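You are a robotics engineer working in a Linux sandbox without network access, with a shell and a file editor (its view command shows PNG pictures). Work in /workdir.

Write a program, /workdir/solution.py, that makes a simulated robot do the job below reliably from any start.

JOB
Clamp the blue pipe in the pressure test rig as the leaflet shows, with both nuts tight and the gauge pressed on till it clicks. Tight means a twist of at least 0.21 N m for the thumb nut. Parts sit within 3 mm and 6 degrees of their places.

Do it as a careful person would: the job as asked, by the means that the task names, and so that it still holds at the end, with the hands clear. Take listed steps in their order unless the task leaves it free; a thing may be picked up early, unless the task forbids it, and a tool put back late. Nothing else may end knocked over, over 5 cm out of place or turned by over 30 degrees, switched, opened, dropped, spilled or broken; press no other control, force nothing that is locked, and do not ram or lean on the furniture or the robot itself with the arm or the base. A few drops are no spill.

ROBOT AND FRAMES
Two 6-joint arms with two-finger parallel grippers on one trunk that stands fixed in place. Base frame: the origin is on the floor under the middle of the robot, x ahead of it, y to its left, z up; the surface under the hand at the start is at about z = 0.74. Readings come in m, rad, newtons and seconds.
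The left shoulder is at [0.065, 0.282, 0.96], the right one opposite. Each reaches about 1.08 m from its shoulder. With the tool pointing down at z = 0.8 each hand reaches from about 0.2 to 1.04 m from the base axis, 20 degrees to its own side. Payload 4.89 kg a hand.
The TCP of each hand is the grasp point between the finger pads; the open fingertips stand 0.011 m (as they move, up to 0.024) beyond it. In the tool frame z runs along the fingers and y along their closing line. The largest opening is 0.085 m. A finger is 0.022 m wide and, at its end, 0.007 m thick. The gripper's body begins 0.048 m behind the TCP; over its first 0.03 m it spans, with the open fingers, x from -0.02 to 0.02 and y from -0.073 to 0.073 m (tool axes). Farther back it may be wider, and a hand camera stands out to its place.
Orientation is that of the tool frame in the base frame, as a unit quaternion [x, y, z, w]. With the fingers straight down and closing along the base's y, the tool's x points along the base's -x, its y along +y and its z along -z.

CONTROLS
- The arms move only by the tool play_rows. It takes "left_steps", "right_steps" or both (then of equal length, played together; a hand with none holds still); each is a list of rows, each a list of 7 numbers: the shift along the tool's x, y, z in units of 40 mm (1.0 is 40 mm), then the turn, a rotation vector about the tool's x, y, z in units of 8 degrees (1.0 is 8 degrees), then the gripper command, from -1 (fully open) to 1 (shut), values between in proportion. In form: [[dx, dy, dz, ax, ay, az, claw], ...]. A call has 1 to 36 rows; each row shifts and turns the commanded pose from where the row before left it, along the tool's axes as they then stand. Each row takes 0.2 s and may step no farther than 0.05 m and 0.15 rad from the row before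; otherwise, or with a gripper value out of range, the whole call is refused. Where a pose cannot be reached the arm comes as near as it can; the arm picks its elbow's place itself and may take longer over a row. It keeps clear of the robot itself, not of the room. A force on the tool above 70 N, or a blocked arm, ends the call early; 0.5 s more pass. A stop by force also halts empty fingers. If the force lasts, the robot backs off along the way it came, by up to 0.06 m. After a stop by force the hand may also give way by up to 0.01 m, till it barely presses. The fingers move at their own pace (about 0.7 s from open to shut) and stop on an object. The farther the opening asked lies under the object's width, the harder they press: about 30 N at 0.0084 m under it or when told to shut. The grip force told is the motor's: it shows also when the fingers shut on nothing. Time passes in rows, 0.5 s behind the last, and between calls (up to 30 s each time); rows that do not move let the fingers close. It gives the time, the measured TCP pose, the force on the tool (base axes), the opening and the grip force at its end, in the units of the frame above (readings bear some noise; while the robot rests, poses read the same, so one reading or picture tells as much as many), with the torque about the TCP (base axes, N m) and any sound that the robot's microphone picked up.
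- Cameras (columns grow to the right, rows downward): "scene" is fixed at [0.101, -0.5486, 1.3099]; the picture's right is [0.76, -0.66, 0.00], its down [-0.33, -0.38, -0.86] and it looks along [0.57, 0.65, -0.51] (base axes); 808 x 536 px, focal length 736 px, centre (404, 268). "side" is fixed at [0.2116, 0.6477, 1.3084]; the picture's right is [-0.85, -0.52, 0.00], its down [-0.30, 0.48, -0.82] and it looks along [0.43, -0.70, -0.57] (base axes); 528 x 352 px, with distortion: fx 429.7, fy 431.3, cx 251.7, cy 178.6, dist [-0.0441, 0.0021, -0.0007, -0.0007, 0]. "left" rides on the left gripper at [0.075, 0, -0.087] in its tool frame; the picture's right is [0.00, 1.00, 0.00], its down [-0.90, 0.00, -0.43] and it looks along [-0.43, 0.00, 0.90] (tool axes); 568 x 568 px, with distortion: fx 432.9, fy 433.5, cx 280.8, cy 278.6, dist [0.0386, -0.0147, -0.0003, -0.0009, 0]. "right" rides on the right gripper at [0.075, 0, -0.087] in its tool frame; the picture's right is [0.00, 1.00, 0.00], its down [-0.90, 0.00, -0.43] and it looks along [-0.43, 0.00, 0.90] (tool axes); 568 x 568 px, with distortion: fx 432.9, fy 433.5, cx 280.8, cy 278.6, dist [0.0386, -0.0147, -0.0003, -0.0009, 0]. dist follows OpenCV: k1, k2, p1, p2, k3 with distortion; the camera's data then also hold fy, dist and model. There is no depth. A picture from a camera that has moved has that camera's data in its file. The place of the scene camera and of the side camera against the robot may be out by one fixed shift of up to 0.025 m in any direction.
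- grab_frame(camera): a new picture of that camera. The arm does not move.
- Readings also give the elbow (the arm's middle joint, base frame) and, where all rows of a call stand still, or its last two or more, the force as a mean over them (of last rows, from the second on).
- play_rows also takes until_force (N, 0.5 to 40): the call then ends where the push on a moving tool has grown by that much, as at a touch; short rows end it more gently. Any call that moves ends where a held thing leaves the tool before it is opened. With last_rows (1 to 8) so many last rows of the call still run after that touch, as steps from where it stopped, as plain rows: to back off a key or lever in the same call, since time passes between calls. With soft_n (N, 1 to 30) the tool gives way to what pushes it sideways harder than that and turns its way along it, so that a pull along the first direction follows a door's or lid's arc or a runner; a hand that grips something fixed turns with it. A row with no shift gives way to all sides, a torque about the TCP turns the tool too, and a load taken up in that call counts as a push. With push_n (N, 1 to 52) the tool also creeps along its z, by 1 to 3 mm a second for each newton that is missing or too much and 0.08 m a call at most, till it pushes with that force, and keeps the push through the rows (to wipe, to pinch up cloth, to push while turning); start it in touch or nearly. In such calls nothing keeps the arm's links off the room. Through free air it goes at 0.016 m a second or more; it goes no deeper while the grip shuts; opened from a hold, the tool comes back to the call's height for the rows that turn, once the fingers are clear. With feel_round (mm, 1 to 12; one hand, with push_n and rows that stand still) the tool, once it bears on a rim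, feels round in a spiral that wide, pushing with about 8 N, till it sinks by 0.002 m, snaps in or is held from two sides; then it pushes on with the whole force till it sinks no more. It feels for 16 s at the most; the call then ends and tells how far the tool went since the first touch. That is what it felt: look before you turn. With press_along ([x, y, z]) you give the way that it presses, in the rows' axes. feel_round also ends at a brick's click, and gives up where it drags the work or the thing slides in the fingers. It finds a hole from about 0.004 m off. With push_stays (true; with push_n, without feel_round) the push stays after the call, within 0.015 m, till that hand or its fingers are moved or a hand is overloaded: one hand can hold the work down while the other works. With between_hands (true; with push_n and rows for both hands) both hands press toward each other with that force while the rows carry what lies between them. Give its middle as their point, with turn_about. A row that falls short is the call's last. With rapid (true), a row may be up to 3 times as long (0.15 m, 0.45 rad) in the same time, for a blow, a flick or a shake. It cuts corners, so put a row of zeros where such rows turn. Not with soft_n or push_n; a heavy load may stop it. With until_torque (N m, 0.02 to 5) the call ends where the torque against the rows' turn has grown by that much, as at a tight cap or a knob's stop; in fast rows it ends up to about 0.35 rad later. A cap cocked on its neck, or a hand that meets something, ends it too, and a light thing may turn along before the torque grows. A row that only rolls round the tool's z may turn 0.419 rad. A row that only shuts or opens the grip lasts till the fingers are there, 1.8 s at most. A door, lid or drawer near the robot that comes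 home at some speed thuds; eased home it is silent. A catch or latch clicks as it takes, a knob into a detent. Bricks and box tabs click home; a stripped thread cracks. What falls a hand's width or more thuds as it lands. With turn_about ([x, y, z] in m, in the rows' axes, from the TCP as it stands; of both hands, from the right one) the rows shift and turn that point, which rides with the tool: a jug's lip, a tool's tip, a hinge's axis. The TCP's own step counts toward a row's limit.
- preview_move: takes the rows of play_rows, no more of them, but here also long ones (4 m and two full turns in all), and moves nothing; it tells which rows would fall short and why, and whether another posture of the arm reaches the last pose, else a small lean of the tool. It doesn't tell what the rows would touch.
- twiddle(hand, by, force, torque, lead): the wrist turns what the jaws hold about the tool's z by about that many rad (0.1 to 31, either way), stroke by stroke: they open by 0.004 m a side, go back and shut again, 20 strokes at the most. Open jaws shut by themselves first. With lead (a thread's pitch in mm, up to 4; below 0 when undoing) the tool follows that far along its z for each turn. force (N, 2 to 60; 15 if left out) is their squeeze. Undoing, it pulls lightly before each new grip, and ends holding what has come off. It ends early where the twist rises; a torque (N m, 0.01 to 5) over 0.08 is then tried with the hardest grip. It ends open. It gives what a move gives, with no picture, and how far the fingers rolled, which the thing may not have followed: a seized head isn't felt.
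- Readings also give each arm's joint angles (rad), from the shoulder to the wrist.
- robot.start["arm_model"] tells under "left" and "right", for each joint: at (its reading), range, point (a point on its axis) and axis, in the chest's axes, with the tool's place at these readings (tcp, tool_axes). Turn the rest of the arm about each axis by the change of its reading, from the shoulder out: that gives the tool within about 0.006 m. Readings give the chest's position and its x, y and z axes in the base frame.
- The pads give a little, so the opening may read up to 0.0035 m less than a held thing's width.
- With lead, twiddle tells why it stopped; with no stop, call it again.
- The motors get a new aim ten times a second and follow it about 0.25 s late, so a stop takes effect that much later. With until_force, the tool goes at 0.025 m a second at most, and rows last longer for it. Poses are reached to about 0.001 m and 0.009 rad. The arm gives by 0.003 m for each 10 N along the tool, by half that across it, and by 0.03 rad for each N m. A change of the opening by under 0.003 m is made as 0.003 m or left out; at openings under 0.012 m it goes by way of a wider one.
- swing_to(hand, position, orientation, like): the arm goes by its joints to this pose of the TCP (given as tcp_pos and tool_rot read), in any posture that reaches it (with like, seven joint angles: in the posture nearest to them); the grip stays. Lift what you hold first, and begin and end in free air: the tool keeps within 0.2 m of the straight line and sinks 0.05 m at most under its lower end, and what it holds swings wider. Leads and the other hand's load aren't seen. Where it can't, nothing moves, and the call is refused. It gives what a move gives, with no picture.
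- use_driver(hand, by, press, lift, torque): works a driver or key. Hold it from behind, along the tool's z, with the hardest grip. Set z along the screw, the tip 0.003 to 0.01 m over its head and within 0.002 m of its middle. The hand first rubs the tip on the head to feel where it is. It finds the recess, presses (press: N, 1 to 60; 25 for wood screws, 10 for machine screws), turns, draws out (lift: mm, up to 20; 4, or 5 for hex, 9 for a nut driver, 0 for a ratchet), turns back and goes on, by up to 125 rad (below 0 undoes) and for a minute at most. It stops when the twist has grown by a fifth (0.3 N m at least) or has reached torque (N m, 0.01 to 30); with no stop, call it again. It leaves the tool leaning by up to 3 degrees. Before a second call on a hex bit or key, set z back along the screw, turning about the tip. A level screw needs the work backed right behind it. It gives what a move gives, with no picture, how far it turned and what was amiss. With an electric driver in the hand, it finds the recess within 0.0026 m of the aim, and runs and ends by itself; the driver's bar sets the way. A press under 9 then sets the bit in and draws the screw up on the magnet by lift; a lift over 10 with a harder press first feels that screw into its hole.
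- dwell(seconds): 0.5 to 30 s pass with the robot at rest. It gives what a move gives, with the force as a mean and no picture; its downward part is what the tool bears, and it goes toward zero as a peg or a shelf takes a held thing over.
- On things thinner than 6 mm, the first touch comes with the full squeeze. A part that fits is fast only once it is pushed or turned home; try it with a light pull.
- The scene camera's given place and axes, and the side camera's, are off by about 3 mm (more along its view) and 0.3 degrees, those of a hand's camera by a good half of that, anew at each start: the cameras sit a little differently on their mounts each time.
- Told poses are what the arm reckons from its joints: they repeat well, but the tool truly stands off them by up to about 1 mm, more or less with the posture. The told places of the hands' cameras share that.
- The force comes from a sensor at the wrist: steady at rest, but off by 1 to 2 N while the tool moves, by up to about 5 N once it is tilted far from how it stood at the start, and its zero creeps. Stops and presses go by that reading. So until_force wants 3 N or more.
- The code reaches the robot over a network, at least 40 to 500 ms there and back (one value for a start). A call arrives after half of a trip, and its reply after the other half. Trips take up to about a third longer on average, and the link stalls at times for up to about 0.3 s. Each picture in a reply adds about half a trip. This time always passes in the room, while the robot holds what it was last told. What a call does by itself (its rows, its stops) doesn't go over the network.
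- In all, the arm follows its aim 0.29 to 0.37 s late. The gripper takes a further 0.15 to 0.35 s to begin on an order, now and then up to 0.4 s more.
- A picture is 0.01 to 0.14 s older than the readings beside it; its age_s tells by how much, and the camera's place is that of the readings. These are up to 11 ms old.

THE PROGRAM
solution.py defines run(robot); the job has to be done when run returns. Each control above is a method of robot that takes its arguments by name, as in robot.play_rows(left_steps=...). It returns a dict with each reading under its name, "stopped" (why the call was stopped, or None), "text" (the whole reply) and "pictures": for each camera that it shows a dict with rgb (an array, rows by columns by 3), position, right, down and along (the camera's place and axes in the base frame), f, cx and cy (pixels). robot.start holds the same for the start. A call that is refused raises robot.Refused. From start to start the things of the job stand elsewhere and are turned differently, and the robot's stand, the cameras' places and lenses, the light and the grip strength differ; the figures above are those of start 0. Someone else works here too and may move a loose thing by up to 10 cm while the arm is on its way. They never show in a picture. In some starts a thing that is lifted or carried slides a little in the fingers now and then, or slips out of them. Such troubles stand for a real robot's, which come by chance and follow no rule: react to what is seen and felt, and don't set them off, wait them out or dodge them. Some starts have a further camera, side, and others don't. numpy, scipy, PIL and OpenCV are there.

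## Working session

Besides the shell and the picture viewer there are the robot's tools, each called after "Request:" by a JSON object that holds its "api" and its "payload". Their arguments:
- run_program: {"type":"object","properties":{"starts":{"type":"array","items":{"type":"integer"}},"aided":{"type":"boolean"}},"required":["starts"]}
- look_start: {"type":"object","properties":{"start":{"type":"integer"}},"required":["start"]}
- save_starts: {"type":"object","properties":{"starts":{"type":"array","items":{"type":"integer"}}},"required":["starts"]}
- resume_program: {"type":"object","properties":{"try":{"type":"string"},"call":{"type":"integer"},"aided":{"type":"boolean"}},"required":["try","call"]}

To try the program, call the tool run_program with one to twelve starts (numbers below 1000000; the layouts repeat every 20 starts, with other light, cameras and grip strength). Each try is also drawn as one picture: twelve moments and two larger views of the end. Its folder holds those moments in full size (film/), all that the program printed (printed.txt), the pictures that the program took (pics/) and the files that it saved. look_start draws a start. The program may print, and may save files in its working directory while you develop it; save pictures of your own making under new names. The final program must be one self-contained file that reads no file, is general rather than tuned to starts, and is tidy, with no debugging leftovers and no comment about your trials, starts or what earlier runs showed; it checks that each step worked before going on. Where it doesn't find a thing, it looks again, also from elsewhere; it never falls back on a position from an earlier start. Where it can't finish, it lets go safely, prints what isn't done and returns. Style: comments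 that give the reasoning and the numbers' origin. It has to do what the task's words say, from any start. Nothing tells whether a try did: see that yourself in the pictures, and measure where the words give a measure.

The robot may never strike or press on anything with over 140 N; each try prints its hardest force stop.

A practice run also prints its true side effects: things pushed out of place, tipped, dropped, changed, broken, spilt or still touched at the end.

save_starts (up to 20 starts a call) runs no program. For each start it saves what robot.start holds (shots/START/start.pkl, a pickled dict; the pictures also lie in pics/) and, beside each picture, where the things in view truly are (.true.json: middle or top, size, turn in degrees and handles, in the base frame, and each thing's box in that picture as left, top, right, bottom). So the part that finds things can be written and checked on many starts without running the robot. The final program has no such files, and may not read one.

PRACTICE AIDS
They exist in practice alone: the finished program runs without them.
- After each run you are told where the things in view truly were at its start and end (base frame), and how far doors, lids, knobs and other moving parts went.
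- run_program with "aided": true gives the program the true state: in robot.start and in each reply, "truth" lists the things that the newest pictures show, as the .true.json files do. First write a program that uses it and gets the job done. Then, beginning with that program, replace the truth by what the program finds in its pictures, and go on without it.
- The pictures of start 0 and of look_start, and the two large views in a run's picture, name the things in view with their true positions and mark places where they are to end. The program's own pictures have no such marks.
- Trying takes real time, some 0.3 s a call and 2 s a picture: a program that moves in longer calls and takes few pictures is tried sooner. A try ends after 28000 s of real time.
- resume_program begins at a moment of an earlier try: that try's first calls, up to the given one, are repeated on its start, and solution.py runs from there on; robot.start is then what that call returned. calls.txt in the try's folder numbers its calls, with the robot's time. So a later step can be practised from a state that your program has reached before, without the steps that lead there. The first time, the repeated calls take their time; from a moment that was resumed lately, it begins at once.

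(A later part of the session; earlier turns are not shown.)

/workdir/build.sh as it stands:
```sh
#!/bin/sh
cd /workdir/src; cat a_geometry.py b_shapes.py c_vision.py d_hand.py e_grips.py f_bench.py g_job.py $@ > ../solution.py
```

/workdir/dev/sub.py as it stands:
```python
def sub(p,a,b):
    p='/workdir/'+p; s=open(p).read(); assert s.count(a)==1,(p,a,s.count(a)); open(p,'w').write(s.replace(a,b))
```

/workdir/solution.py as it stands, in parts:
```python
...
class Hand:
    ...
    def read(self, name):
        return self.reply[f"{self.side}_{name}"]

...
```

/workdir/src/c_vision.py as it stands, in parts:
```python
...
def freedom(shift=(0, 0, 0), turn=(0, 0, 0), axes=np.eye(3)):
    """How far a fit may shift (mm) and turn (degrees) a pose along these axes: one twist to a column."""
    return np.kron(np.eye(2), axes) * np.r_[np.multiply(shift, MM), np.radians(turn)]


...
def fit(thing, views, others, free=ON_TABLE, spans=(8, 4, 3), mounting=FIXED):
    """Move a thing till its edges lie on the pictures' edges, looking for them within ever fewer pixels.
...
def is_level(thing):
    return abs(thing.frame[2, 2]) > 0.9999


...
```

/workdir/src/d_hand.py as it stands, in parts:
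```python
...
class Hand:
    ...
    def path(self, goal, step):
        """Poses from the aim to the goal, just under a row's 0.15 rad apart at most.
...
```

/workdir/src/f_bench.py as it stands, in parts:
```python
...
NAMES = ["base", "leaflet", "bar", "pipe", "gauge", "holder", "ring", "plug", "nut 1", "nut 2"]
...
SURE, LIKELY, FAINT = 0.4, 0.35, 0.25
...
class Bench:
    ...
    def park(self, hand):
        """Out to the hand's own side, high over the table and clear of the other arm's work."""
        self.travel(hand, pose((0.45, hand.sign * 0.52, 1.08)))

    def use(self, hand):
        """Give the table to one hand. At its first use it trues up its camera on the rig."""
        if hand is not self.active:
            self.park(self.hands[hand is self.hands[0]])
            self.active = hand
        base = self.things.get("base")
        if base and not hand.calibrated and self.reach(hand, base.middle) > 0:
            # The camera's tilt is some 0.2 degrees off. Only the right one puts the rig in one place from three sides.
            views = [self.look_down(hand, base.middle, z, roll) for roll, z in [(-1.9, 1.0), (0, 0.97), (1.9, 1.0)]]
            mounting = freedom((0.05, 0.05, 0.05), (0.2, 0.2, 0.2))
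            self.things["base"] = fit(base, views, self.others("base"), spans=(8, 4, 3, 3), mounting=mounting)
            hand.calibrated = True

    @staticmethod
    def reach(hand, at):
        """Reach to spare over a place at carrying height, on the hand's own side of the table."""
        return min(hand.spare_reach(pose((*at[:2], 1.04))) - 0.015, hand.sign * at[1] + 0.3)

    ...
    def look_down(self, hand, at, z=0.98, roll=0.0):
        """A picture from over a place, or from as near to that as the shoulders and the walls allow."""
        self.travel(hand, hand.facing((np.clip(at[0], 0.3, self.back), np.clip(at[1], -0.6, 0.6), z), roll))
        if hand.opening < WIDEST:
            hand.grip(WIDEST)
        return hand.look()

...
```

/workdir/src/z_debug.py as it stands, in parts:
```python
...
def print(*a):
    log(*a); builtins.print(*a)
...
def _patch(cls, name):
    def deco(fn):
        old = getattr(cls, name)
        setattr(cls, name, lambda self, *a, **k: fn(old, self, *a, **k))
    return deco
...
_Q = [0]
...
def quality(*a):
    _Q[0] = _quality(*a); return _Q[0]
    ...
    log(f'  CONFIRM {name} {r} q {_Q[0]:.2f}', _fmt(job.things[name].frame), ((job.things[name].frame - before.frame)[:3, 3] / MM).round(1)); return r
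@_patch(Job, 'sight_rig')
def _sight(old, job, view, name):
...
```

```bash
cd /workdir && cp -r src src_backup_049 && python3 - <<'E'
import sys; sys.path.insert(0,'dev')
from sub import sub
sub('src/f_bench.py','''        """Give the table to one hand. At its first use it trues up its camera on the rig."""
        if hand is not self.active:
            self.park(self.hands[hand is self.hands[0]])
            self.active = hand
        base = self.things.get("base")
        if base and not hand.calibrated and self.reach(hand, base.middle) > 0:
            # The camera's tilt is some 0.2 degrees off. Only the right one puts the rig in one place from three sides.
            views = [self.look_down(hand, base.middle, z, roll) for roll, z in [(-1.9, 1.0), (0, 0.97), (1.9, 1.0)]]
            mounting = freedom((0.05, 0.05, 0.05), (0.2, 0.2, 0.2))
            self.things["base"] = fit(base, views, self.others("base"), spans=(8, 4, 3, 3), mounting=mounting)
            hand.calibrated = True
''','''        """Give the table to one hand. At first it trues up its camera on the rig, or else on a thing that it reaches."""
        if hand is not self.active:
            self.park(self.hands[hand is self.hands[0]])
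            self.active = hand
        for name in NAMES:
            thing = self.things.get(name)
            if not hand.calibrated and thing and is_level(thing) and self.reach(hand, thing.middle) > 0:
                self.calibrate(hand, name)

    def calibrate(self, hand, name):
        """The camera's tilt is some 0.2 degrees off. Only the true one puts a thing in one place from three sides."""
        thing, others, mount = self.things[name], self.others(name), hand.mount
        views = [self.look_down(hand, thing.middle, z, roll) for roll, z in [(-1.9, 1.0), (0, 0.97), (1.9, 1.0)]]
        thing = fit(thing, views, others, spans=(8, 4, 3, 3), mounting=freedom((0.05, 0.05, 0.05), (0.2, 0.2, 0.2)))
        hand.calibrated = min(quality(thing, view, others) for view in views) > FAINT
        if hand.calibrated:
            self.things[name] = thing
        else:
            hand.mount = mount
''')
sub('src/z_debug.py','''@_patch(Job, 'sight_rig')''','''@_patch(Bench, 'calibrate')
def _cal(old, job, hand, name):
    m = hand.mount; old(job, hand, name); D = hand.mount @ np.linalg.inv(m)
    print(f'  CAL {hand.side} {name} {hand.calibrated} q {_Q[0]:.2f}', np.degrees(Rotation.from_matrix(D[:3, :3]).as_rotvec()).round(2), name in job.things and job.things[name].frame[:3, 3].round(4))
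@_patch(Job, 'sight_rig')''')
E
./build.sh z_debug.py; awk 'length>120' src/[a-g]_*.py; sed -n 1,207p src/d_hand.py
```

```text
        """Give the table to one hand. At first it trues up its camera on the rig, or else on a thing that it reaches."""


# The hand's frame here is the tool frame stood upright: z up the fingers, x away from the camera.
UPRIGHT = np.diag([-1.0, 1.0, -1.0])
WIDEST = 0.085
PAD_GIVE = 0.004  # the opening reads up to 3.5 mm less than what is held
MOST_ROLL = 2.8  # the last joint ends at 3.05 rad either way


def hand_boxes(opening):
    """The hand as boxes (back, front, half width, underside), from the robot's data and its pictures:
    fingers, lower and upper links, body, cable bracket, camera and the camera's arm."""
    half, tip = opening / 2 / MM, -fingertip(opening) / MM
    return MM * np.array([(-11, 11, half + 8, tip), (-14, 14, half + 15, tip + 22), (-20, 20, half + 24, 20),
                          (-20, 20, 63 + half / 4, 40), (28, 53, 16, 83), (-98, -62, 13, 82), (-62, -30, 6, 95)])


class Hand:
    """One arm, driven in poses of the base frame."""

    def __init__(self, robot, side):
        self.robot, self.side = robot, side
        self.sign = 1 if side == "left" else -1
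        self.shoulder = np.array(robot.start["chest position"]) + robot.start["arm_model"][side]["point"][0]
        self.reply = robot.start
        self.aim = self.measured()
        self.opening = min(WIDEST, self.read("grip_width"))
        # The camera as the robot's data give it: 75 mm out, 87 mm up, looking 25.5 degrees inward. Refined by sight.
        self.mount = pose((-0.075, 0, 0.087), 0, np.radians(180 - 25.5)) @ pose(yaw=np.pi / 2)
        self.calibrated = False
        self.load, self.load_width = None, 0.0  # the held thing, posed in the hand's frame
        self.heard = ""

    def read(self, name):
        return self.reply[f"{self.side}_{name}"]

    def measured(self):
        frame = pose(self.read("tcp_pos"))
        frame[:3, :3] = Rotation.from_quat(self.read("tool_rot")).as_matrix() @ UPRIGHT
        return frame

    def holds(self):
        """Whether the load is still between the fingers."""
        return self.read("grip_width") > self.load_width - PAD_GIVE

    def held(self, frame):
        """The load as it would stand with the hand at this pose."""
        return self.load.at(frame @ self.load.frame)

    def heading(self, at):
        """Direction of the arm's plane when the wrist is at this place, 0.133 m to its inner side."""
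        x, y = at[:2] - self.shoulder[:2]
        return np.arctan2(y, x) + self.sign * np.arcsin(min(1, 0.133 / np.hypot(x, y)))

    def wrist(self, frame):
        """The wrist's joints by the arm's model: 0.242 m up the tool, then 0.1 m back, then 0.133 m aside."""
        centre = frame[:3, 3] + 0.242 * frame[:3, 2]
        aside = pose(yaw=self.heading(centre))[:3, 1]
        back = np.cross(frame[:3, 2], aside)
        second = centre + 0.1 * back / np.linalg.norm(back)
        return np.array([centre, second, second + self.sign * 0.133 * aside])

    def spare_reach(self, frame):
        """What is left of the 0.817 m of upper arm and forearm."""
        return 0.817 - np.linalg.norm(self.wrist(frame)[2] - self.shoulder)

    def roll(self, frame):
        """How far the last joint is rolled from its middle."""
        centre, second, _ = self.wrist(frame)
        x, y, _ = (second - centre) @ frame[:3, :3]
        return np.arctan2(y, -x)

    def facing(self, at, roll=0.0):
        """The upright pose at a place with this roll."""
        return pose(at, self.heading(np.asarray(at)) + roll)

    def within_reach(self, frame, spare=0.012):
        """The pose, drawn towards the shoulder till the elbow keeps a slight bend."""
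        inward = (self.shoulder - frame[:3, 3]) * (1, 1, 0)
        for _ in range(100):
            if self.spare_reach(frame) > spare:
                break
            frame = shifted(frame, 0.004 * inward / np.linalg.norm(inward))
        return frame

    def clearance(self, frame, opening, points):
        """Least distance between these points and the hand, coming along its fingers, or its wrist.

        The flange is 0.038 m in radius and begins 0.085 m up; the wrist's joints count as balls of 0.065 m."""
        x, y, z = carry(np.linalg.inv(frame), points).T
        back, front, side, under = hand_boxes(opening).T[:, :, None]
        boxes = sum(np.maximum(0, gap) ** 2 for gap in (np.maximum(back - x, x - front), abs(y) - side, under - z))
        flange = np.maximum(0, np.hypot(x, y) - 0.038) ** 2 + np.maximum(0, 0.085 - z) ** 2
        joints = np.linalg.norm(points[:, None] - self.wrist(frame), axis=2) - 0.065
        return min(np.sqrt(min(boxes.min(), flange.min())), joints.min())

    def lowest(self, frame, opening):
        """Height of the lowest corner of the hand or its wrist."""
        back, front, side, under = hand_boxes(opening).T
        x, y, z, height = frame[2]
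        boxes = height + np.minimum(x * back, x * front) - abs(y) * side + z * under
        return min(boxes.min(), height + 0.085 * z - 0.038 * np.hypot(x, y), self.wrist(frame)[:, 2].min() - 0.065)

    def path(self, goal, step):
        """Poses from the aim to the goal, just under a row's 0.15 rad apart at most.

        The roll goes round by the joint's middle, never by its end."""
        ends = (self.aim, goal)
        yaws = [self.heading(end[:3, 3]) + self.roll(end) for end in ends]
        first, last = (Rotation.from_matrix((pose(yaw=-yaw) @ end)[:3, :3]) for yaw, end in zip(yaws, ends))
        lean = (first.inv() * last).as_rotvec()
        way = goal[:3, 3] - self.aim[:3, 3]
        turn = abs(yaws[1] - yaws[0]) + np.linalg.norm(lean)
        poses = []
        for share in np.linspace(0, 1, 2 + int(max(np.linalg.norm(way) / step, turn / 0.14))):
            frame = pose(self.aim[:3, 3] + share * way, yaws[0] + share * (yaws[1] - yaws[0]))
            frame[:3, :3] = frame[:3, :3] @ (first * Rotation.from_rotvec(share * lean)).as_matrix()
            poses.append(frame)
        return poses

    def _call(self, control, **arguments):
        try:
            self.reply = getattr(self.robot, control)(**arguments)
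        except self.robot.Refused as refusal:
            raise Mishap(f"{control} was refused: {refusal}") from None
        self.heard += " ".join(line for line in self.reply["text"].split("\n") if line.startswith("heard"))

    def _play(self, rows, **options):
        claw = float(np.clip(1 - 2 * self.opening / WIDEST, -1, 1))
        self._call("play_rows", **{f"{self.side}_steps": [[*map(float, row), claw] for row in rows]}, **options)

    def move(self, goal, step=0.04, rest=0, **options):
        """Go straight to a pose, `step` m a row, with `rest` still rows after. Tells whether it got there."""
        poses = self.path(goal, step)
        rows = []
        for before, after in zip(poses, poses[1:]):
            change = np.linalg.inv(before) @ after
            turn = Rotation.from_matrix(change[:3, :3]).as_rotvec(degrees=True)
            rows.append([*(UPRIGHT @ change[:3, 3] / 0.04), *(UPRIGHT @ turn / 8)])  # in the rows' own units
        rows += [[0] * 6] * rest
        arrived = True
        while rows and arrived:
            self._play(rows[:36], **options)
            rows, arrived = rows[36:], not self.reply["stopped"] and "out of reach" not in self.reply["text"]
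        if arrived:
            self.aim = self.measured() if "push_n" in options else goal
        else:
            self._note_stop(poses[0], goal)
        if self.load and not self.holds():
            raise Mishap(f"the {self.load.kind} has slipped")
        return arrived

    def _note_stop(self, start, goal):
        """After a touch the robot's aim stays on the line, as far as the tool got; else it is where the tool is."""
        self.aim = self.measured()
        if "on the row's line" in self.reply["text"] and np.allclose(start[:3, :3], goal[:3, :3], atol=0.002):
            way = goal[:3, 3] - start[:3, 3]
            self.aim = shifted(start, way * ((self.aim[:3, 3] - start[:3, 3]) @ way) / (way @ way))

    def go(self, goal, **options):
        """Move through what should be free air; more gently with a load."""
        while not self.move(goal, **{"step": 0.025 if self.load else 0.04, **options}):
            why = (self.reply["stopped"] or "out of reach").split(": ")[-1].split(";")[0]
            # Fingertips that have pressed on something count to the robot as holding it.
            if self.load or "left the tool" not in why:
                raise Mishap(f"the {self.side} arm was stopped: {why}")

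    def take_bearings(self):
        """Rows count from the robot's own aim, which a stop leaves a little off the one kept here.

        At rest in free air the tool is within a millimetre of that aim, so go half way to where it is."""
        now = self.measured()
        turn = Rotation.from_matrix(now[:3, :3] @ self.aim[:3, :3].T).as_rotvec()
        self.aim = twisted(self.aim, 0.5 * np.r_[(now - self.aim)[:3, 3], turn])

    def settle(self, goal):
        """Come down to a pose in free air closely. Joint friction leaves up to 1 mm; most of
        that is taken out on the last 4 mm down, in which the joints keep their way of turning."""
        point = self.load.frame[:3, 3] if self.load else np.zeros(3)
        for rise in (4, 2, 0):
            self.go(shifted(goal, (0, 0, rise * MM)), step=0.015)
            error = carry(self.measured(), point) - carry(self.aim, point)
            if rise and np.hypot(*error[:2]) > 0.4 * MM:
                self.aim = shifted(self.aim, 0.7 * error)

    def grip(self, opening):
        self.opening = opening
        self._play([[0] * 6])
        return self.read("grip_width")

    def force(self):
        """The force on the tool, as a mean over three still rows."""
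        self._play([[0] * 6] * 3)
        return np.array(self.read("mean force"))

    def twiddle(self, **options):
        """Turn what is between the fingers. Gives the angle and whether the torque asked was reached."""
        self._call("twiddle", hand=self.side, **options)
        self.aim, self.opening = self.measured(), self.read("grip_width")
        stopped = self.reply["stopped"]
        if stopped and "twist" not in stopped:
            raise Mishap(stopped)
        return self.reply["fingers rolled"], bool(stopped)

    def look(self):
        picture = self.robot.grab_frame(camera=self.side)["pictures"][self.side]
        return View(picture, self, self.measured(), self.read("grip_width"))
```

```bash
cd /workdir && python3 - <<'E'
import sys; sys.path.insert(0,'dev')
from sub import sub
sub('src/f_bench.py','''"""Give the table to one hand. At first it trues up its camera on the rig, or else on a thing that it reaches."""''','''"""Give the table to one hand. It first trues up its camera on the rig, or else on a thing that it reaches."""''')
E
./build.sh z_debug.py; awk 'length>120' src/[a-g]_*.py; python3 -c "import ast;ast.parse(open('solution.py').read())"
```

```text
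(no output)
```

Request:
{"api": "run_program", "payload": {"starts": [86,93,94,96,97,98,99,58,59,22], "aided": true}}

```text
start 86: the program ran to its end; ended at 950 s after 362 calls; force stops 0; side effects: none; picture: runs/050_start86/film.png
truly, at the start (base frame, m): pipe test base middle [0.492, -0.36, 0.83], turned 104.0 degrees; seal ring middle [0.609, 0.182, 0.745], turned 48.0 degrees; water pipe middle [0.585, 0.075, 0.795], turned -95.0 degrees; end plug middle [0.712, 0.098, 0.766], turned 87.0 degrees; clamp bar middle [0.689, -0.195, 0.746], turned -91.0 degrees; thumb nut middle [0.741, -0.093, 0.747], turned 172.0 degrees; thumb nut middle [0.772, -0.159, 0.747], turned -93.0 degrees; pressure gauge middle [0.571, -0.18, 0.765], turned -111.0 degrees; gauge holder middle [0.71, -0.36, 0.751], turned -90.0 degrees
truly, at the end (base frame, m): pipe test base middle [0.492, -0.36, 0.83], turned 104.0 degrees; seal ring middle [0.493, -0.36, 0.763], turned -59.0 degrees; water pipe middle [0.492, -0.361, 0.823], turned -166.0 degrees; end plug middle [0.492, -0.36, 0.89], turned 36.0 degrees; clamp bar middle [0.492, -0.36, 0.894], turned 103.0 degrees; thumb nut middle [0.481, -0.314, 0.907], turned 101.0 degrees; thumb nut middle [0.503, -0.406, 0.907], turned -130.0 degrees; pressure gauge middle [0.492, -0.36, 0.925], turned -132.0 degrees
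  CAL left pipe True q 0.54 [-0.66  0.6   0.  ] [0.5861 0.0752 0.74  ]
  CAL right base True q 0.79 [ 0.16 -0.03 -0.01] [ 0.4922 -0.3606  0.74  ]
Trying again: the ring is not where it was.
The pipe is clamped, both nuts are tight and the gauge has clicked on.
turns 1:34.0 2:38.3! 1:1.8! 1:2.6! 2:0.6! 1:0.0! 2:0.0! cpu 21

start 93: the program ran to its end; ended at 1028 s after 397 calls; force stops 0; side effects: none; picture: runs/050_start93/film.png
truly, at the start (base frame, m): pipe test base middle [0.64, 0.149, 0.83], turned 5.0 degrees; seal ring middle [0.498, 0.026, 0.745], turned -53.0 degrees; water pipe middle [0.477, 0.147, 0.795], turned 35.0 degrees; end plug middle [0.412, 0.246, 0.766], turned 76.0 degrees; clamp bar middle [0.445, -0.285, 0.746], turned -136.0 degrees; thumb nut middle [0.578, -0.061, 0.747], turned -46.0 degrees; thumb nut middle [0.736, -0.311, 0.747], turned 93.0 degrees; pressure gauge middle [0.724, -0.088, 0.765], turned -112.0 degrees; gauge holder middle [0.66, -0.31, 0.751], turned -90.0 degrees; leaflet middle [0.898, -0.078, 0.873], turned -94.0 degrees
truly, at the end (base frame, m): pipe test base middle [0.64, 0.15, 0.83], turned 5.0 degrees; seal ring middle [0.641, 0.15, 0.763], turned -78.0 degrees; water pipe middle [0.64, 0.15, 0.823], turned 57.0 degrees; end plug middle [0.64, 0.15, 0.89], turned 62.0 degrees; clamp bar middle [0.64, 0.15, 0.894], turned -175.0 degrees; thumb nut middle [0.593, 0.145, 0.907], turned -80.0 degrees; thumb nut middle [0.687, 0.154, 0.907], turned 110.0 degrees; pressure gauge middle [0.64, 0.15, 0.925], turned -108.0 degrees; gauge holder middle [0.66, -0.31, 0.751], turned -90.0 degrees
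  CAL right base True q 0.82 [0.23 0.1  0.01] [0.6403 0.1496 0.74  ]
  CAL left base True q 0.81 [ 0.09  0.02 -0.01] [0.6403 0.1498 0.74  ]
The plug fell out of the fingers.
Trying again: the plug has slipped.
  LOWER bar left 12.5
PLAN nut 1 right direct put thing tilt 0 hand [ 0.7362 -0.3107  0.7685] yaw 5 tilt 0.0 pitch -0 opening 0.055 room 0.034 bonus 0.016
The pipe is clamped, both nuts are tight and the gauge has clicked on.
turns 1:34.0 2:38.3! 1:1.7! 1:2.6! 2:5.8! 1:0.1! 2:0.3! cpu 21

start 94: the program ran to its end; ended at 1009 s after 341 calls; force stops 0; side effects: none; picture: runs/050_start94/film.png
truly, at the start (base frame, m): pipe test base middle [0.614, 0.176, 0.83], turned 102.0 degrees; seal ring middle [0.417, 0.319, 0.745], turned -94.0 degrees; water pipe middle [0.489, 0.193, 0.795], turned -85.0 degrees; end plug middle [0.63, 0.365, 0.766], turned 93.0 degrees; clamp bar middle [0.748, -0.148, 0.746], turned -158.0 degrees; thumb nut middle [0.411, 0.219, 0.747], turned -67.0 degrees; thumb nut middle [0.382, 0.144, 0.747], turned -175.0 degrees; pressure gauge middle [0.506, 0.051, 0.765], turned 28.0 degrees; gauge holder middle [0.61, -0.11, 0.751], turned -90.0 degrees; leaflet middle [0.817, 0.181, 0.873], turned -80.0 degrees
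truly, at the end (base frame, m): pipe test base middle [0.615, 0.176, 0.83], turned 102.0 degrees; seal ring middle [0.614, 0.176, 0.763], turned -177.0 degrees; water pipe middle [0.614, 0.176, 0.823], turned -108.0 degrees; end plug middle [0.614, 0.176, 0.89], turned 85.0 degrees; clamp bar middle [0.615, 0.176, 0.894], turned -78.0 degrees; thumb nut middle [0.605, 0.222, 0.907], turned -88.0 degrees; thumb nut middle [0.624, 0.13, 0.907], turned 138.0 degrees; pressure gauge middle [0.614, 0.176, 0.925], turned 44.0 degrees
  CAL left base True q 0.83 [0.16 0.11 0.  ] [0.6146 0.1757 0.74  ]
  CAL right base True q 0.84 [ 0.04 -0.    0.  ] [0.6145 0.1759 0.74  ]
The pipe is clamped, both nuts are tight and the gauge has clicked on.
turns 1:34.0 2:37.6! 1:1.9! 1:5.8! 2:0.2! 1:0.0! 2:0.2! cpu 20

start 96: the program ran to its end; ended at 2125 s after 958 calls; force stops 0; side effects: none; picture: runs/050_start96/film.png
truly, at the start (base frame, m): pipe test base middle [0.638, -0.052, 0.83], turned -105.0 degrees; seal ring middle [0.571, 0.12, 0.745], turned -144.0 degrees; water pipe middle [0.762, -0.013, 0.795], turned -142.0 degrees; end plug middle [0.672, 0.107, 0.766], turned 106.0 degrees; clamp bar middle [0.738, -0.234, 0.746], turned 84.0 degrees; thumb nut middle [0.41, -0.12, 0.747], turned 115.0 degrees; thumb nut middle [0.515, 0.02, 0.747], turned -18.0 degrees; pressure gauge middle [0.601, -0.35, 0.765], turned 50.0 degrees; gauge holder middle [0.71, -0.36, 0.751], turned -90.0 degrees
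truly, at the end (base frame, m): pipe test base middle [0.638, -0.052, 0.83], turned -105.0 degrees; seal ring middle [0.639, -0.052, 0.763], turned -83.0 degrees; water pipe middle [0.638, -0.051, 0.823], turned -131.0 degrees; end plug middle [0.638, -0.052, 0.89], turned 96.0 degrees; clamp bar middle [0.638, -0.053, 0.894], turned 75.0 degrees; thumb nut middle [0.626, -0.097, 0.907], turned 85.0 degrees; thumb nut middle [0.65, -0.007, 0.907], turned -64.0 degrees; pressure gauge middle [0.638, -0.052, 0.925], turned 73.0 degrees
  CAL right base True q 0.72 [-0.03  0.19  0.  ] [ 0.6393 -0.0526  0.74  ]
  SLID ring [-1.  -0.7  1.6] 0.0
  LOWER ring left 2.7
  LOWER ring left 2.7
  LOWER ring left 2.6
  LOWER ring left 2.4
  LOWER ring left 2.4
  LOWER ring left 2.6
Trying again: the ring doesn't go on.
Trying again: the ring is not where it was.
  SLID ring [ 0.1 -0.1  1.5] -0.0
  LOWER ring left 2.7
  LOWER ring left 2.5
  LOWER ring left 2.7
  LOWER ring left 2.8
  LOWER ring left 2.5
  LOWER ring left 2.6
Trying again: the ring doesn't go on.
  SLID ring [-0.7 -0.6  1.4] 0.0
  LOWER ring left 2.6
  LOWER ring left 2.7
  LOWER ring left 2.5
  LOWER ring left 2.8
  LOWER ring left 2.8
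  LOWER ring left 2.8
Trying again: the ring doesn't go on.
Trying again: the ring is not where it was.
  SLID ring [ 0.5 -0.8  1.5] -0.0
  LOWER ring left 2.8
  LOWER ring left 2.7
  LOWER ring left 2.7
  LOWER ring left 2.7
  LOWER ring left 2.5
  LOWER ring left 2.8
Trying again: the ring doesn't go on.
  SLID ring [ 1.3 -0.   1.8] 0.0
  LOWER ring left 2.8
  LOWER ring left 2.8
  LOWER ring left 2.9
  LOWER ring left 2.7
  LOWER ring left 2.7
  LOWER ring left 3.0
Trying again: the ring doesn't go on.
  SLID ring [ 0.8 -0.4  1.6] 0.0
  LOWER ring left 2.6
  LOWER ring left 2.3
  LOWER ring left 2.5
  LOWER ring left 2.6
  LOWER ring left 2.5
  LOWER ring left 2.5
Trying again: the ring doesn't go on.
  SLID pipe [-0.6  0.1  2.1] 0.0
  CAL left base True q 0.81 [ 0.15  0.01 -0.  ] [ 0.6388 -0.0521  0.74  ]
  LOWER bar left 11.6
  SLID nut [-2.1  0.   2.1] 0.0
  LOWER nut left 2.6
  SLID nut [-2.1 -0.   2.2] 0.0
  LOWER nut left 13.9
  LOWER nut left 2.7
The pipe is clamped, both nuts are tight and the gauge has clicked on.
turns 1:34.0 2:38.3! 1:1.8! 1:2.6! 2:0.0! 1:0.1! 2:0.0! cpu 35

start 97: the program ran to its end; ended at 895 s after 365 calls; force stops 0; side effects: none; picture: runs/050_start97/film.png
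truly, at the start (base frame, m): pipe test base middle [0.664, -0.031, 0.83], turned 168.0 degrees; seal ring middle [0.665, 0.197, 0.745], turned 29.0 degrees; water pipe middle [0.723, 0.091, 0.795], turned 87.0 degrees; end plug middle [0.561, 0.13, 0.766], turned 34.0 degrees; clamp bar middle [0.544, -0.325, 0.746], turned 7.0 degrees; thumb nut middle [0.538, -0.146, 0.747], turned 149.0 degrees; thumb nut middle [0.59, -0.155, 0.747], turned 82.0 degrees; pressure gauge middle [0.4, -0.12, 0.765], turned -114.0 degrees; gauge holder middle [0.66, -0.36, 0.751], turned -90.0 degrees
truly, at the end (base frame, m): pipe test base middle [0.664, -0.031, 0.83], turned 168.0 degrees; seal ring middle [0.664, -0.03, 0.763], turned 37.0 degrees; water pipe middle [0.664, -0.03, 0.823], turned 79.0 degrees; end plug middle [0.664, -0.031, 0.89], turned 23.0 degrees; clamp bar middle [0.664, -0.03, 0.894], turned -12.0 degrees; thumb nut middle [0.71, -0.041, 0.907], turned 84.0 degrees; thumb nut middle [0.618, -0.021, 0.907], turned 76.0 degrees; pressure gauge middle [0.664, -0.031, 0.925], turned -124.0 degrees; gauge holder middle [0.66, -0.36, 0.751], turned -90.0 degrees
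  CAL left base True q 0.86 [0.25 0.05 0.  ] [ 0.6639 -0.0304  0.74  ]
  CAL right base True q 0.83 [-0.09  0.13 -0.  ] [ 0.6639 -0.0306  0.74  ]
Trying again: the nut 2 is not where it was.
  SLID gauge [-2.4  0.  -2.3] 1.8
The pipe is clamped, both nuts are tight and the gauge has clicked on.
turns 1:34.0 2:37.6! 1:1.8! 1:2.6! 2:0.2! 1:0.3! 2:0.2! cpu 20

start 98: the program ran to its end; ended at 854 s after 341 calls; force stops 0; side effects: none; picture: runs/050_start98/film.png
truly, at the start (base frame, m): pipe test base middle [0.687, 0.243, 0.83], turned -7.0 degrees; seal ring middle [0.453, 0.215, 0.745], turned 172.0 degrees; water pipe middle [0.641, 0.428, 0.795], turned -42.0 degrees; end plug middle [0.554, 0.229, 0.766], turned -61.0 degrees; clamp bar middle [0.598, 0.033, 0.746], turned -130.0 degrees; thumb nut middle [0.46, 0.08, 0.747], turned -142.0 degrees; thumb nut middle [0.7, -0.023, 0.747], turned 123.0 degrees; pressure gauge middle [0.683, -0.105, 0.765], turned 41.0 degrees; gauge holder middle [0.66, -0.21, 0.751], turned -90.0 degrees; leaflet middle [0.886, 0.067, 0.873], turned -89.0 degrees; pellet jar middle [0.95, 0.5, 0.787], turned -89.0 degrees
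truly, at the end (base frame, m): pipe test base middle [0.687, 0.243, 0.83], turned -7.0 degrees; seal ring middle [0.687, 0.243, 0.763], turned 180.0 degrees; water pipe middle [0.687, 0.244, 0.823], turned -78.0 degrees; end plug middle [0.687, 0.243, 0.89], turned -50.0 degrees; clamp bar middle [0.686, 0.244, 0.894], turned 173.0 degrees; thumb nut middle [0.64, 0.249, 0.907], turned -158.0 degrees; thumb nut middle [0.733, 0.238, 0.907], turned 174.0 degrees; pressure gauge middle [0.687, 0.243, 0.925], turned 67.0 degrees
  CAL right bar True q 0.61 [-0.16  0.01  0.  ] [0.5982 0.0333 0.74  ]
  CAL left base True q 0.88 [0.22 0.08 0.  ] [0.6872 0.2439 0.74  ]
The pipe is clamped, both nuts are tight and the gauge has clicked on.
turns 1:34.0 2:38.3! 1:1.7! 1:1.1! 2:0.0! 1:0.0! 2:0.1! cpu 19

start 99: the program ran to its end; ended at 1160 s after 433 calls; force stops 0; side effects: none; picture: runs/050_start99/film.png
truly, at the start (base frame, m): pipe test base middle [0.651, 0.092, 0.83], turned 16.0 degrees; seal ring middle [0.5, 0.05, 0.745], turned -179.0 degrees; water pipe middle [0.732, 0.216, 0.795], turned 120.0 degrees; end plug middle [0.636, 0.264, 0.766], turned -68.0 degrees; clamp bar middle [0.564, -0.118, 0.746], turned -64.0 degrees; thumb nut middle [0.721, -0.223, 0.747], turned -59.0 degrees; thumb nut middle [0.668, -0.006, 0.747], turned -96.0 degrees; pressure gauge middle [0.577, -0.31, 0.765], turned 30.0 degrees; gauge holder middle [0.71, -0.31, 0.751], turned -90.0 degrees
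truly, at the end (base frame, m): pipe test base middle [0.651, 0.092, 0.83], turned 16.0 degrees; seal ring middle [0.651, 0.093, 0.763], turned 166.0 degrees; water pipe middle [0.651, 0.093, 0.823], turned 125.0 degrees; end plug middle [0.65, 0.093, 0.89], turned -94.0 degrees; clamp bar middle [0.651, 0.093, 0.894], turned 16.0 degrees; thumb nut middle [0.606, 0.079, 0.907], turned -80.0 degrees; thumb nut middle [0.696, 0.106, 0.907], turned -150.0 degrees; pressure gauge middle [0.65, 0.093, 0.925], turned 60.0 degrees
  CAL right base True q 0.81 [ 0.03 -0.05 -0.01] [0.6507 0.0917 0.74  ]
  CAUGHT ring q 0.74 [0.6502 0.0921 0.7727] yaw 21 tilt 9.1
  CAL left base True q 0.86 [0.18 0.11 0.  ] [0.6509 0.092  0.74  ]
Trying again: the bar is not where it was.
The pipe is clamped, both nuts are tight and the gauge has clicked on.
turns 1:34.0 2:38.3! 1:1.9! 1:2.6! 2:0.3! 1:3.1! 2:0.0! 1:0.0! 2:0.0! cpu 25

start 58: the program ran to its end; ended at 981 s after 365 calls; force stops 0; side effects: none; picture: runs/050_start58/film.png
truly, at the start (base frame, m): pipe test base middle [0.687, 0.243, 0.83], turned -7.0 degrees; seal ring middle [0.453, 0.215, 0.745], turned 172.0 degrees; water pipe middle [0.641, 0.428, 0.795], turned -42.0 degrees; end plug middle [0.554, 0.228, 0.766], turned -61.0 degrees; clamp bar middle [0.598, 0.033, 0.746], turned -130.0 degrees; thumb nut middle [0.46, 0.08, 0.747], turned -142.0 degrees; thumb nut middle [0.7, -0.024, 0.747], turned 123.0 degrees; pressure gauge middle [0.683, -0.105, 0.765], turned 41.0 degrees; gauge holder middle [0.66, -0.21, 0.751], turned -90.0 degrees; pellet jar middle [0.95, 0.5, 0.787], turned -89.0 degrees; retain box middle [0.93, 0.66, 0.777], turned -96.0 degrees; leaflet middle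 [0.886, 0.066, 0.873], turned -89.0 degrees
truly, at the end (base frame, m): pipe test base middle [0.687, 0.243, 0.83], turned -7.0 degrees; seal ring middle [0.687, 0.244, 0.763], turned 173.0 degrees; water pipe middle [0.687, 0.244, 0.823], turned -63.0 degrees; end plug middle [0.687, 0.243, 0.89], turned -61.0 degrees; clamp bar middle [0.687, 0.243, 0.894], turned 174.0 degrees; thumb nut middle [0.734, 0.238, 0.907], turned -134.0 degrees; thumb nut middle [0.64, 0.249, 0.907], turned 138.0 degrees; pressure gauge middle [0.687, 0.243, 0.925], turned 67.0 degrees
  CAL right bar True q 0.62 [-0.01 -0.11  0.  ] [0.5987 0.0328 0.74  ]
  CAL left base True q 0.88 [ 0.07  0.07 -0.  ] [0.6868 0.243  0.74  ]
The pipe is clamped, both nuts are tight and the gauge has clicked on.
turns 1:34.0 2:38.4! 1:1.8! 1:1.0! 2:6.0 1:0.3! 2:3.7! 1:0.3! 2:0.0! cpu 20

start 59: the program ran to its end; ended at 886 s after 373 calls; force stops 0; side effects: none; picture: runs/050_start59/film.png
truly, at the start (base frame, m): pipe test base middle [0.651, 0.092, 0.83], turned 16.0 degrees; seal ring middle [0.5, 0.05, 0.745], turned -179.0 degrees; water pipe middle [0.732, 0.216, 0.795], turned 120.0 degrees; end plug middle [0.636, 0.264, 0.766], turned -68.0 degrees; clamp bar middle [0.564, -0.118, 0.746], turned -64.0 degrees; thumb nut middle [0.721, -0.223, 0.747], turned -59.0 degrees; thumb nut middle [0.668, -0.006, 0.747], turned -96.0 degrees; pressure gauge middle [0.577, -0.31, 0.765], turned 30.0 degrees; gauge holder middle [0.71, -0.31, 0.751], turned -90.0 degrees; leaflet middle [0.949, 0.069, 0.873], turned -86.0 degrees
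truly, at the end (base frame, m): pipe test base middle [0.651, 0.092, 0.83], turned 16.0 degrees; seal ring middle [0.651, 0.092, 0.763], turned 159.0 degrees; water pipe middle [0.651, 0.092, 0.823], turned 113.0 degrees; end plug middle [0.65, 0.092, 0.89], turned -94.0 degrees; clamp bar middle [0.65, 0.093, 0.894], turned 15.0 degrees; thumb nut middle [0.696, 0.105, 0.907], turned -103.0 degrees; thumb nut middle [0.606, 0.079, 0.907], turned 159.0 degrees; pressure gauge middle [0.65, 0.092, 0.925], turned 64.0 degrees
  CAL right base True q 0.78 [ 0.05 -0.   -0.  ] [0.6512 0.0922 0.74  ]
  SLID ring [ 0.7 -0.1 -2.1] -0.0
  CAL left base True q 0.85 [ 0.03  0.06 -0.  ] [0.6505 0.0925 0.74  ]
  SLID bar [ 0.3  0.  -3.6] 0.0
The bar fell out of the fingers.
Trying again: the bar has slipped.
The nut 1 fell out of the fingers.
Trying again: the nut has slipped.
  SLID gauge [ -0.4   0.  -11. ] 0.0
The pipe is clamped, both nuts are tight and the gauge has clicked on.
turns 1:34.0 2:38.5! 1:1.8! 1:1.4! 2:0.3! 1:0.0! 2:0.3! cpu 21

start 22: the program ran to its end; ended at 1153 s after 472 calls; force stops 0; side effects: none; picture: runs/050_start22/film.png
truly, at the start (base frame, m): pipe test base middle [0.356, -0.051, 0.83], turned -111.0 degrees; seal ring middle [0.459, 0.385, 0.745], turned -108.0 degrees; water pipe middle [0.525, 0.291, 0.795], turned 38.0 degrees; end plug middle [0.585, 0.094, 0.766], turned -134.0 degrees; clamp bar middle [0.695, -0.11, 0.746], turned 110.0 degrees; thumb nut middle [0.586, 0.166, 0.747], turned -106.0 degrees; thumb nut middle [0.588, -0.279, 0.747], turned 28.0 degrees; pressure gauge middle [0.555, -0.029, 0.765], turned 82.0 degrees; leaflet middle [0.835, 0.196, 0.873], turned -86.0 degrees; gauge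 holder middle [0.61, -0.21, 0.751], turned -90.0 degrees; pellet jar middle [0.9, 0.5, 0.787], turned -89.0 degrees
truly, at the end (base frame, m): pipe test base middle [0.356, -0.051, 0.83], turned -111.0 degrees; seal ring middle [0.355, -0.051, 0.763], turned 130.0 degrees; water pipe middle [0.356, -0.051, 0.823], turned -20.0 degrees; end plug middle [0.356, -0.051, 0.89], turned -171.0 degrees; clamp bar middle [0.355, -0.05, 0.894], turned -111.0 degrees; thumb nut middle [0.339, -0.095, 0.907], turned -170.0 degrees; thumb nut middle [0.372, -0.007, 0.907], turned -23.0 degrees; pressure gauge middle [0.356, -0.051, 0.925], turned 98.0 degrees
  CAL left base True q 0.77 [ 0.09 -0.07  0.  ] [ 0.3566 -0.0506  0.74  ]
  SLID ring [ 0.3 -0.5 -2.7] 0.0
  SLID pipe [ 0.4  0.1 -3.1] -0.0
  CAL right base True q 0.69 [ 0.14 -0.33 -0.  ] [ 0.3563 -0.0502  0.74  ]
Trying again: the fingers met something on their way round the nut 1.
The nut 1 fell out of the fingers.
Trying again: the nut has slipped.
PLAN nut 1 right direct put thing tilt 180 hand [0.594  0.1696 0.7669] yaw 85 tilt 42.0 pitch -42 opening 0.048 room 0.018 bonus -0.007
Trying again: nut 1 lies the other way up.
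Trying again: nut 1 lies the other way up.
PLAN nut 1 left direct put thing tilt 180 hand [0.5854 0.1793 0.7669] yaw -12 tilt 42.0 pitch -42 opening 0.048 room 0.119 bonus -0.007
The nut 1 fell out of the fingers.
Trying again: the nut has slipped.
Trying again: nut 1 lies the other way up.
PLAN nut 1 left direct put thing tilt 180 hand [0.5857 0.1836 0.7669] yaw -11 tilt 42.0 pitch -42 opening 0.048 room 0.121 bonus -0.007
PLAN nut 1 left direct put thing tilt 88 hand [0.534  0.1573 0.7653] yaw -90 tilt 48.0 pitch 48 opening 0.048 room 0.036 bonus 0.007
The pipe is clamped, both nuts are tight and the gauge has clicked on.
turns 1:34.0 2:38.4! 1:1.8! 1:0.7! 2:0.3! cpu 28
```

```bash
cd /workdir && cat dev/v1.py; cat src/b_shapes.py | sed -n 1,167p
```

```text
exec(open('/workdir/dev/v0.py').read())
def snap(run, n): return load(glob.glob(f'/workdir/runs/{run}/s{n:03d}_*.pkl')[0])
def sview(d):
    h = H(); h.mount = d['mount']; return View(d['pic'], h, d['frame'], d['opening'])
def known(d):
    T = {k: Thing(*v) for k, v in d['things'].items()}
    if 'base' in T: T.update({k: Thing(v[0], T['base'].frame @ v[1]) for k, v in d['fitted'].items()})
    if d['load']: T['load'] = Thing(d['load'][0], d['frame'] @ d['load'][1])
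    return T
def tile(run, n, name, crop=400, scale=2):
    d = snap(run, n); T = known(d); v = sview(d)
    if name not in T: return label(cv2.resize(d['pic']['rgb'], (crop, crop)), f'{n} {d["tag"]}')
    return label(draw(v, [T[name]], [t for k, t in T.items() if k != name], crop=crop, scale=scale), f'{n} {name} {d["tag"]}')
# What a surface looks like. PLAIN is the table's own grey, which bare metal shares; ANY tells nothing.
PLAIN, RED, BLUE, BRASS, DARK, WHITE, METAL, ANY = range(8)


class Solid:
    """An upright cylinder (size: its radius) or box (its half sides) with round holes (x, radius); given in mm."""

    def __init__(self, colour, low, high, size, at=(0, 0), holes=()):
        self.colour, self.low, self.high = colour, low * MM, high * MM
        self.round = np.isscalar(size)
        self.size = np.multiply(size, MM)
        self.at = np.multiply(at, MM)
        self.holes = [(x * MM, radius * MM) for x, radius in holes]

    def hit(self, eye, ray):
        """How far each ray goes till it meets the solid; infinite if it misses. Both come axis by axis."""
        x, y = eye[0] - float(self.at[0]), eye[1] - float(self.at[1])

        def slab(low, high, start, way):
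            a, b = (low - start) / way, (high - start) / way
            return np.minimum(a, b), np.maximum(a, b)

        def tube(x, radius):
            square = ray[0] * ray[0] + ray[1] * ray[1]
            middle = -(x * ray[0] + y * ray[1]) / square
            half = np.sqrt(middle * middle - (x * x + y * y - radius * radius) / square)
            return middle - half, middle + half

        with np.errstate(all="ignore"):
            spans = [slab(self.low, self.high, eye[2], ray[2])]
            if self.round:
                spans.append(tube(x, float(self.size)))
            else:
                spans += [slab(-half, half, start, way) for half, start, way in zip(self.size.tolist(), (x, y), ray)]
            enter, leave = spans[0]
            for first, last in spans[1:]:
                enter, leave = np.maximum(enter, first), np.minimum(leave, last)
            for along, radius in self.holes:
                first, last = tube(x - along, radius)
                enter = np.where((first < enter) & (enter < last), last, enter)
            return np.where((enter < leave) & (leave > 0), enter, np.inf)

    def outline(self, eye, pitch):
        """Points `pitch` apart on all edges that could show from the eye, and the edges' directions there."""
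        pieces = []

        def line(start, end):
            count = max(1, int(np.linalg.norm(np.subtract(end, start)) / pitch))
            way = np.subtract(end, start)
            pieces.append((start + np.outer((np.arange(count) + 0.5) / count, way), np.tile(way, (count, 1))))

        for along, radius in self.holes + [(0, self.size)] * self.round:
            angle = np.linspace(0, 2 * np.pi, max(12, int(2 * np.pi * radius / pitch)), endpoint=False)
            cos, sin = np.cos(angle), np.sin(angle)
            for z in (self.low, self.high):
                pieces.append((np.c_[along + radius * cos, radius * sin, z + 0 * cos], np.c_[-sin, cos, 0 * cos]))
        if self.round:
            x, y = eye[:2] - self.at
            spread = np.arccos(min(1, self.size / np.hypot(x, y)))
            corners = [self.size * np.array([np.cos(a), np.sin(a)]) for a in np.arctan2(y, x) + (-spread, spread)]
        else:
            corners = [self.size * signs for signs in [(1, 1), (1, -1), (-1, -1), (-1, 1)]]
            for k in range(4):
                for z in (self.low, self.high):
                    line((*corners[k - 1], z), (*corners[k], z))
        for corner in corners:
            line((*corner, self.low), (*corner, self.high))
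        points, ways = (np.vstack(part) for part in zip(*pieces))
        return points + (*self.at, 0), ways / np.linalg.norm(ways, axis=1, keepdims=True)

    def skin(self):
        """Points on the edges and, 12 mm apart, on a box's top and round a cylinder's side."""
        points = [self.outline(np.array([1, 0, 0]), 6 * MM)[0]]
        if self.round:
            rim = points[0][points[0][:, 2] == self.low]
            points += [rim + (0, 0, rise) for rise in np.arange(12 * MM, self.high - self.low, 12 * MM)]
        else:
            x, y = np.meshgrid(*(np.arange(-half, half, 12 * MM) for half in self.size))
            points.append(np.c_[x.ravel(), y.ravel(), np.zeros(x.size)] + (*self.at, self.high))
        return np.vstack(points)


RODS = (-47, 47)  # mm along the base plate
# Sizes in mm, measured from the things' outlines in close pictures; the odd tenths allow for rounded edges.
# The pads are the open gripper's. The leaflet, at 60 degrees to the table, is known by its plan of the finished rig.
SHAPES = {
    "pads": [Solid(DARK, -10.9, 26.4, (11, 0.5), (-0.75, y)) for y in (-43.1, 43.1)],
    "base": [Solid(BLUE, 2, 17, (74.8, 41.8)), Solid(BLUE, 0, 18, (74, 41)), Solid(ANY, 18, 46, 20),
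             *(Solid(ANY, 18, 150, 4.5, (x, 0)) for x in RODS), *(Solid(METAL, 150, 179.7, 3.8, (x, 0)) for x in RODS)],
    "ring": [Solid(DARK, 0.3, 9.8, 26.8, holes=[(0, 20)])],
    "pipe": [Solid(BLUE, 0.5, 109.6, 24.8, holes=[(0, 20.5)])],
    "plug": [Solid(METAL, 0, 14, 19.5), Solid(DARK, 14, 17.4, 27), Solid(METAL, 17.4, 22.3, 26.95),
             Solid(METAL, 22.3, 24, 24.5), Solid(BRASS, 24, 50.3, 4.7)],
    "bar": [Solid(RED, 0.9, 11.8, (63.5, 17.8), holes=[(-47, 5), (0, 6), (47, 5)])],
    "nut": [Solid(BRASS, 0, 4.3, 9, holes=[(0, 4.2)]), Solid(BRASS, 4.3, 14.5, 13.78, holes=[(0, 4.2)])],
    "gauge": [Solid(BRASS, 0, 18, 10.5), Solid(BRASS, 18, 28, 7), Solid(DARK, 28, 49.9, 24.6),
              Solid(WHITE, 49, 50, 22.6)],
    "holder": [Solid(DARK, 0, 8, 30), Solid(ANY, 8, 22, 4.5)],
    "leaflet": [Solid(ANY, -3, -0.3, (153, 210), (104, 134)), Solid(METAL, -1, -0.2, (38, 65)),
                Solid(BLUE, -1, -0.1, (34, 60.5)), Solid(RED, -1, 0, (14.5, 51)), Solid(DARK, -1, 0.1, 20),
                *(Solid(BRASS, -1, 0.1, 10.5, (0, y)) for y in (-38, 38))],
}
# The colours by which a thing is spotted, and the height and rough radius (mm) of the patch that has them.
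MARKS = dict(base=([BLUE], 15, 65), leaflet=([BLUE], 0, 45), bar=([RED], 6, 38), pipe=([BLUE], 55, 35),
             gauge=([DARK, WHITE], 39, 24), holder=([DARK], 5, 30), ring=([DARK], 5, 20), plug=([BRASS], 38, 7),
             nut=([BRASS], 9, 14))
TWO_WAY = ("ring", "pipe", "bar")  # the same either way up
SKINS = {kind: np.vstack([(0, 0, 0)] + [solid.skin() for solid in solids]) for kind, solids in SHAPES.items()}


def cast(solids, frames, eye, rays):
    """Depth and colour of what each ray meets, for a stack of poses of the solids."""
    turns = frames[:, :3, :3].astype(np.float32)
    start = np.einsum("kji,kj->ik", turns, (eye - frames[:, :3, 3]).astype(np.float32))[:, :, None]
    ways = [turns[:, :, axis] @ rays.T.astype(np.float32) for axis in range(3)]
    depth = np.full(ways[0].shape, np.inf, np.float32)
    colour = np.full(depth.shape, PLAIN, np.int8)
    for solid in solids:
        reach = solid.hit(start, ways)
        colour[reach < depth] = solid.colour
        depth = np.minimum(depth, reach)
    return depth, colour


def fingertip(opening):
    """How far the fingertips stand beyond the TCP: from 11 mm when open to 24 mm when shut, on 57 mm links."""
    return 0.0246 - 0.057 * (1 - np.sqrt(1 - ((opening / 2 - 0.0055) / 0.057) ** 2))


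def fingers(opening):
    """Boxes in the hand's frame that cover, with a margin, what the hand hides from its camera."""
    half, tip = opening / 2 / MM, -fingertip(opening) / MM
    solids = [Solid(ANY, 60, 80, (22, 60))]
    for depth, inner, outer, low, high in [(12.5, half - 1, half + 9, tip - 1.5, tip + 40),
                                           (14, half, half + 16, tip + 20, tip + 50),
                                           (20, 0.7 * half, half + 22, tip + 42, 65),
                                           (18, half + 15, 0.8 * half + 45, tip + 48, 65)]:
        middle = (inner + outer) / 2
        solids += [Solid(ANY, low, high, (depth, outer - middle), (0, y)) for y in (-middle, middle)]
    return solids


class Thing:
    """A shape at a pose. Its frame lies at the middle of its foot."""

    def __init__(self, kind, frame):
        self.kind, self.frame, self.solids = kind, frame, SHAPES[kind]

    def at(self, frame):
        return Thing(self.kind, frame)

    @property
    def skin(self):
        return carry(self.frame, SKINS[self.kind])

    @property
    def middle(self):
        return carry(self.frame, np.array([0, 0, SKINS[self.kind][:, 2].max() / 2]))

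    def turned_over(self):
        return self.at(self.frame @ pose((0, 0, SKINS[self.kind][:, 2].max()), pitch=np.pi))



def skin_of(things):
    return np.vstack([np.zeros((0, 3))] + [thing.skin for thing in things])
```

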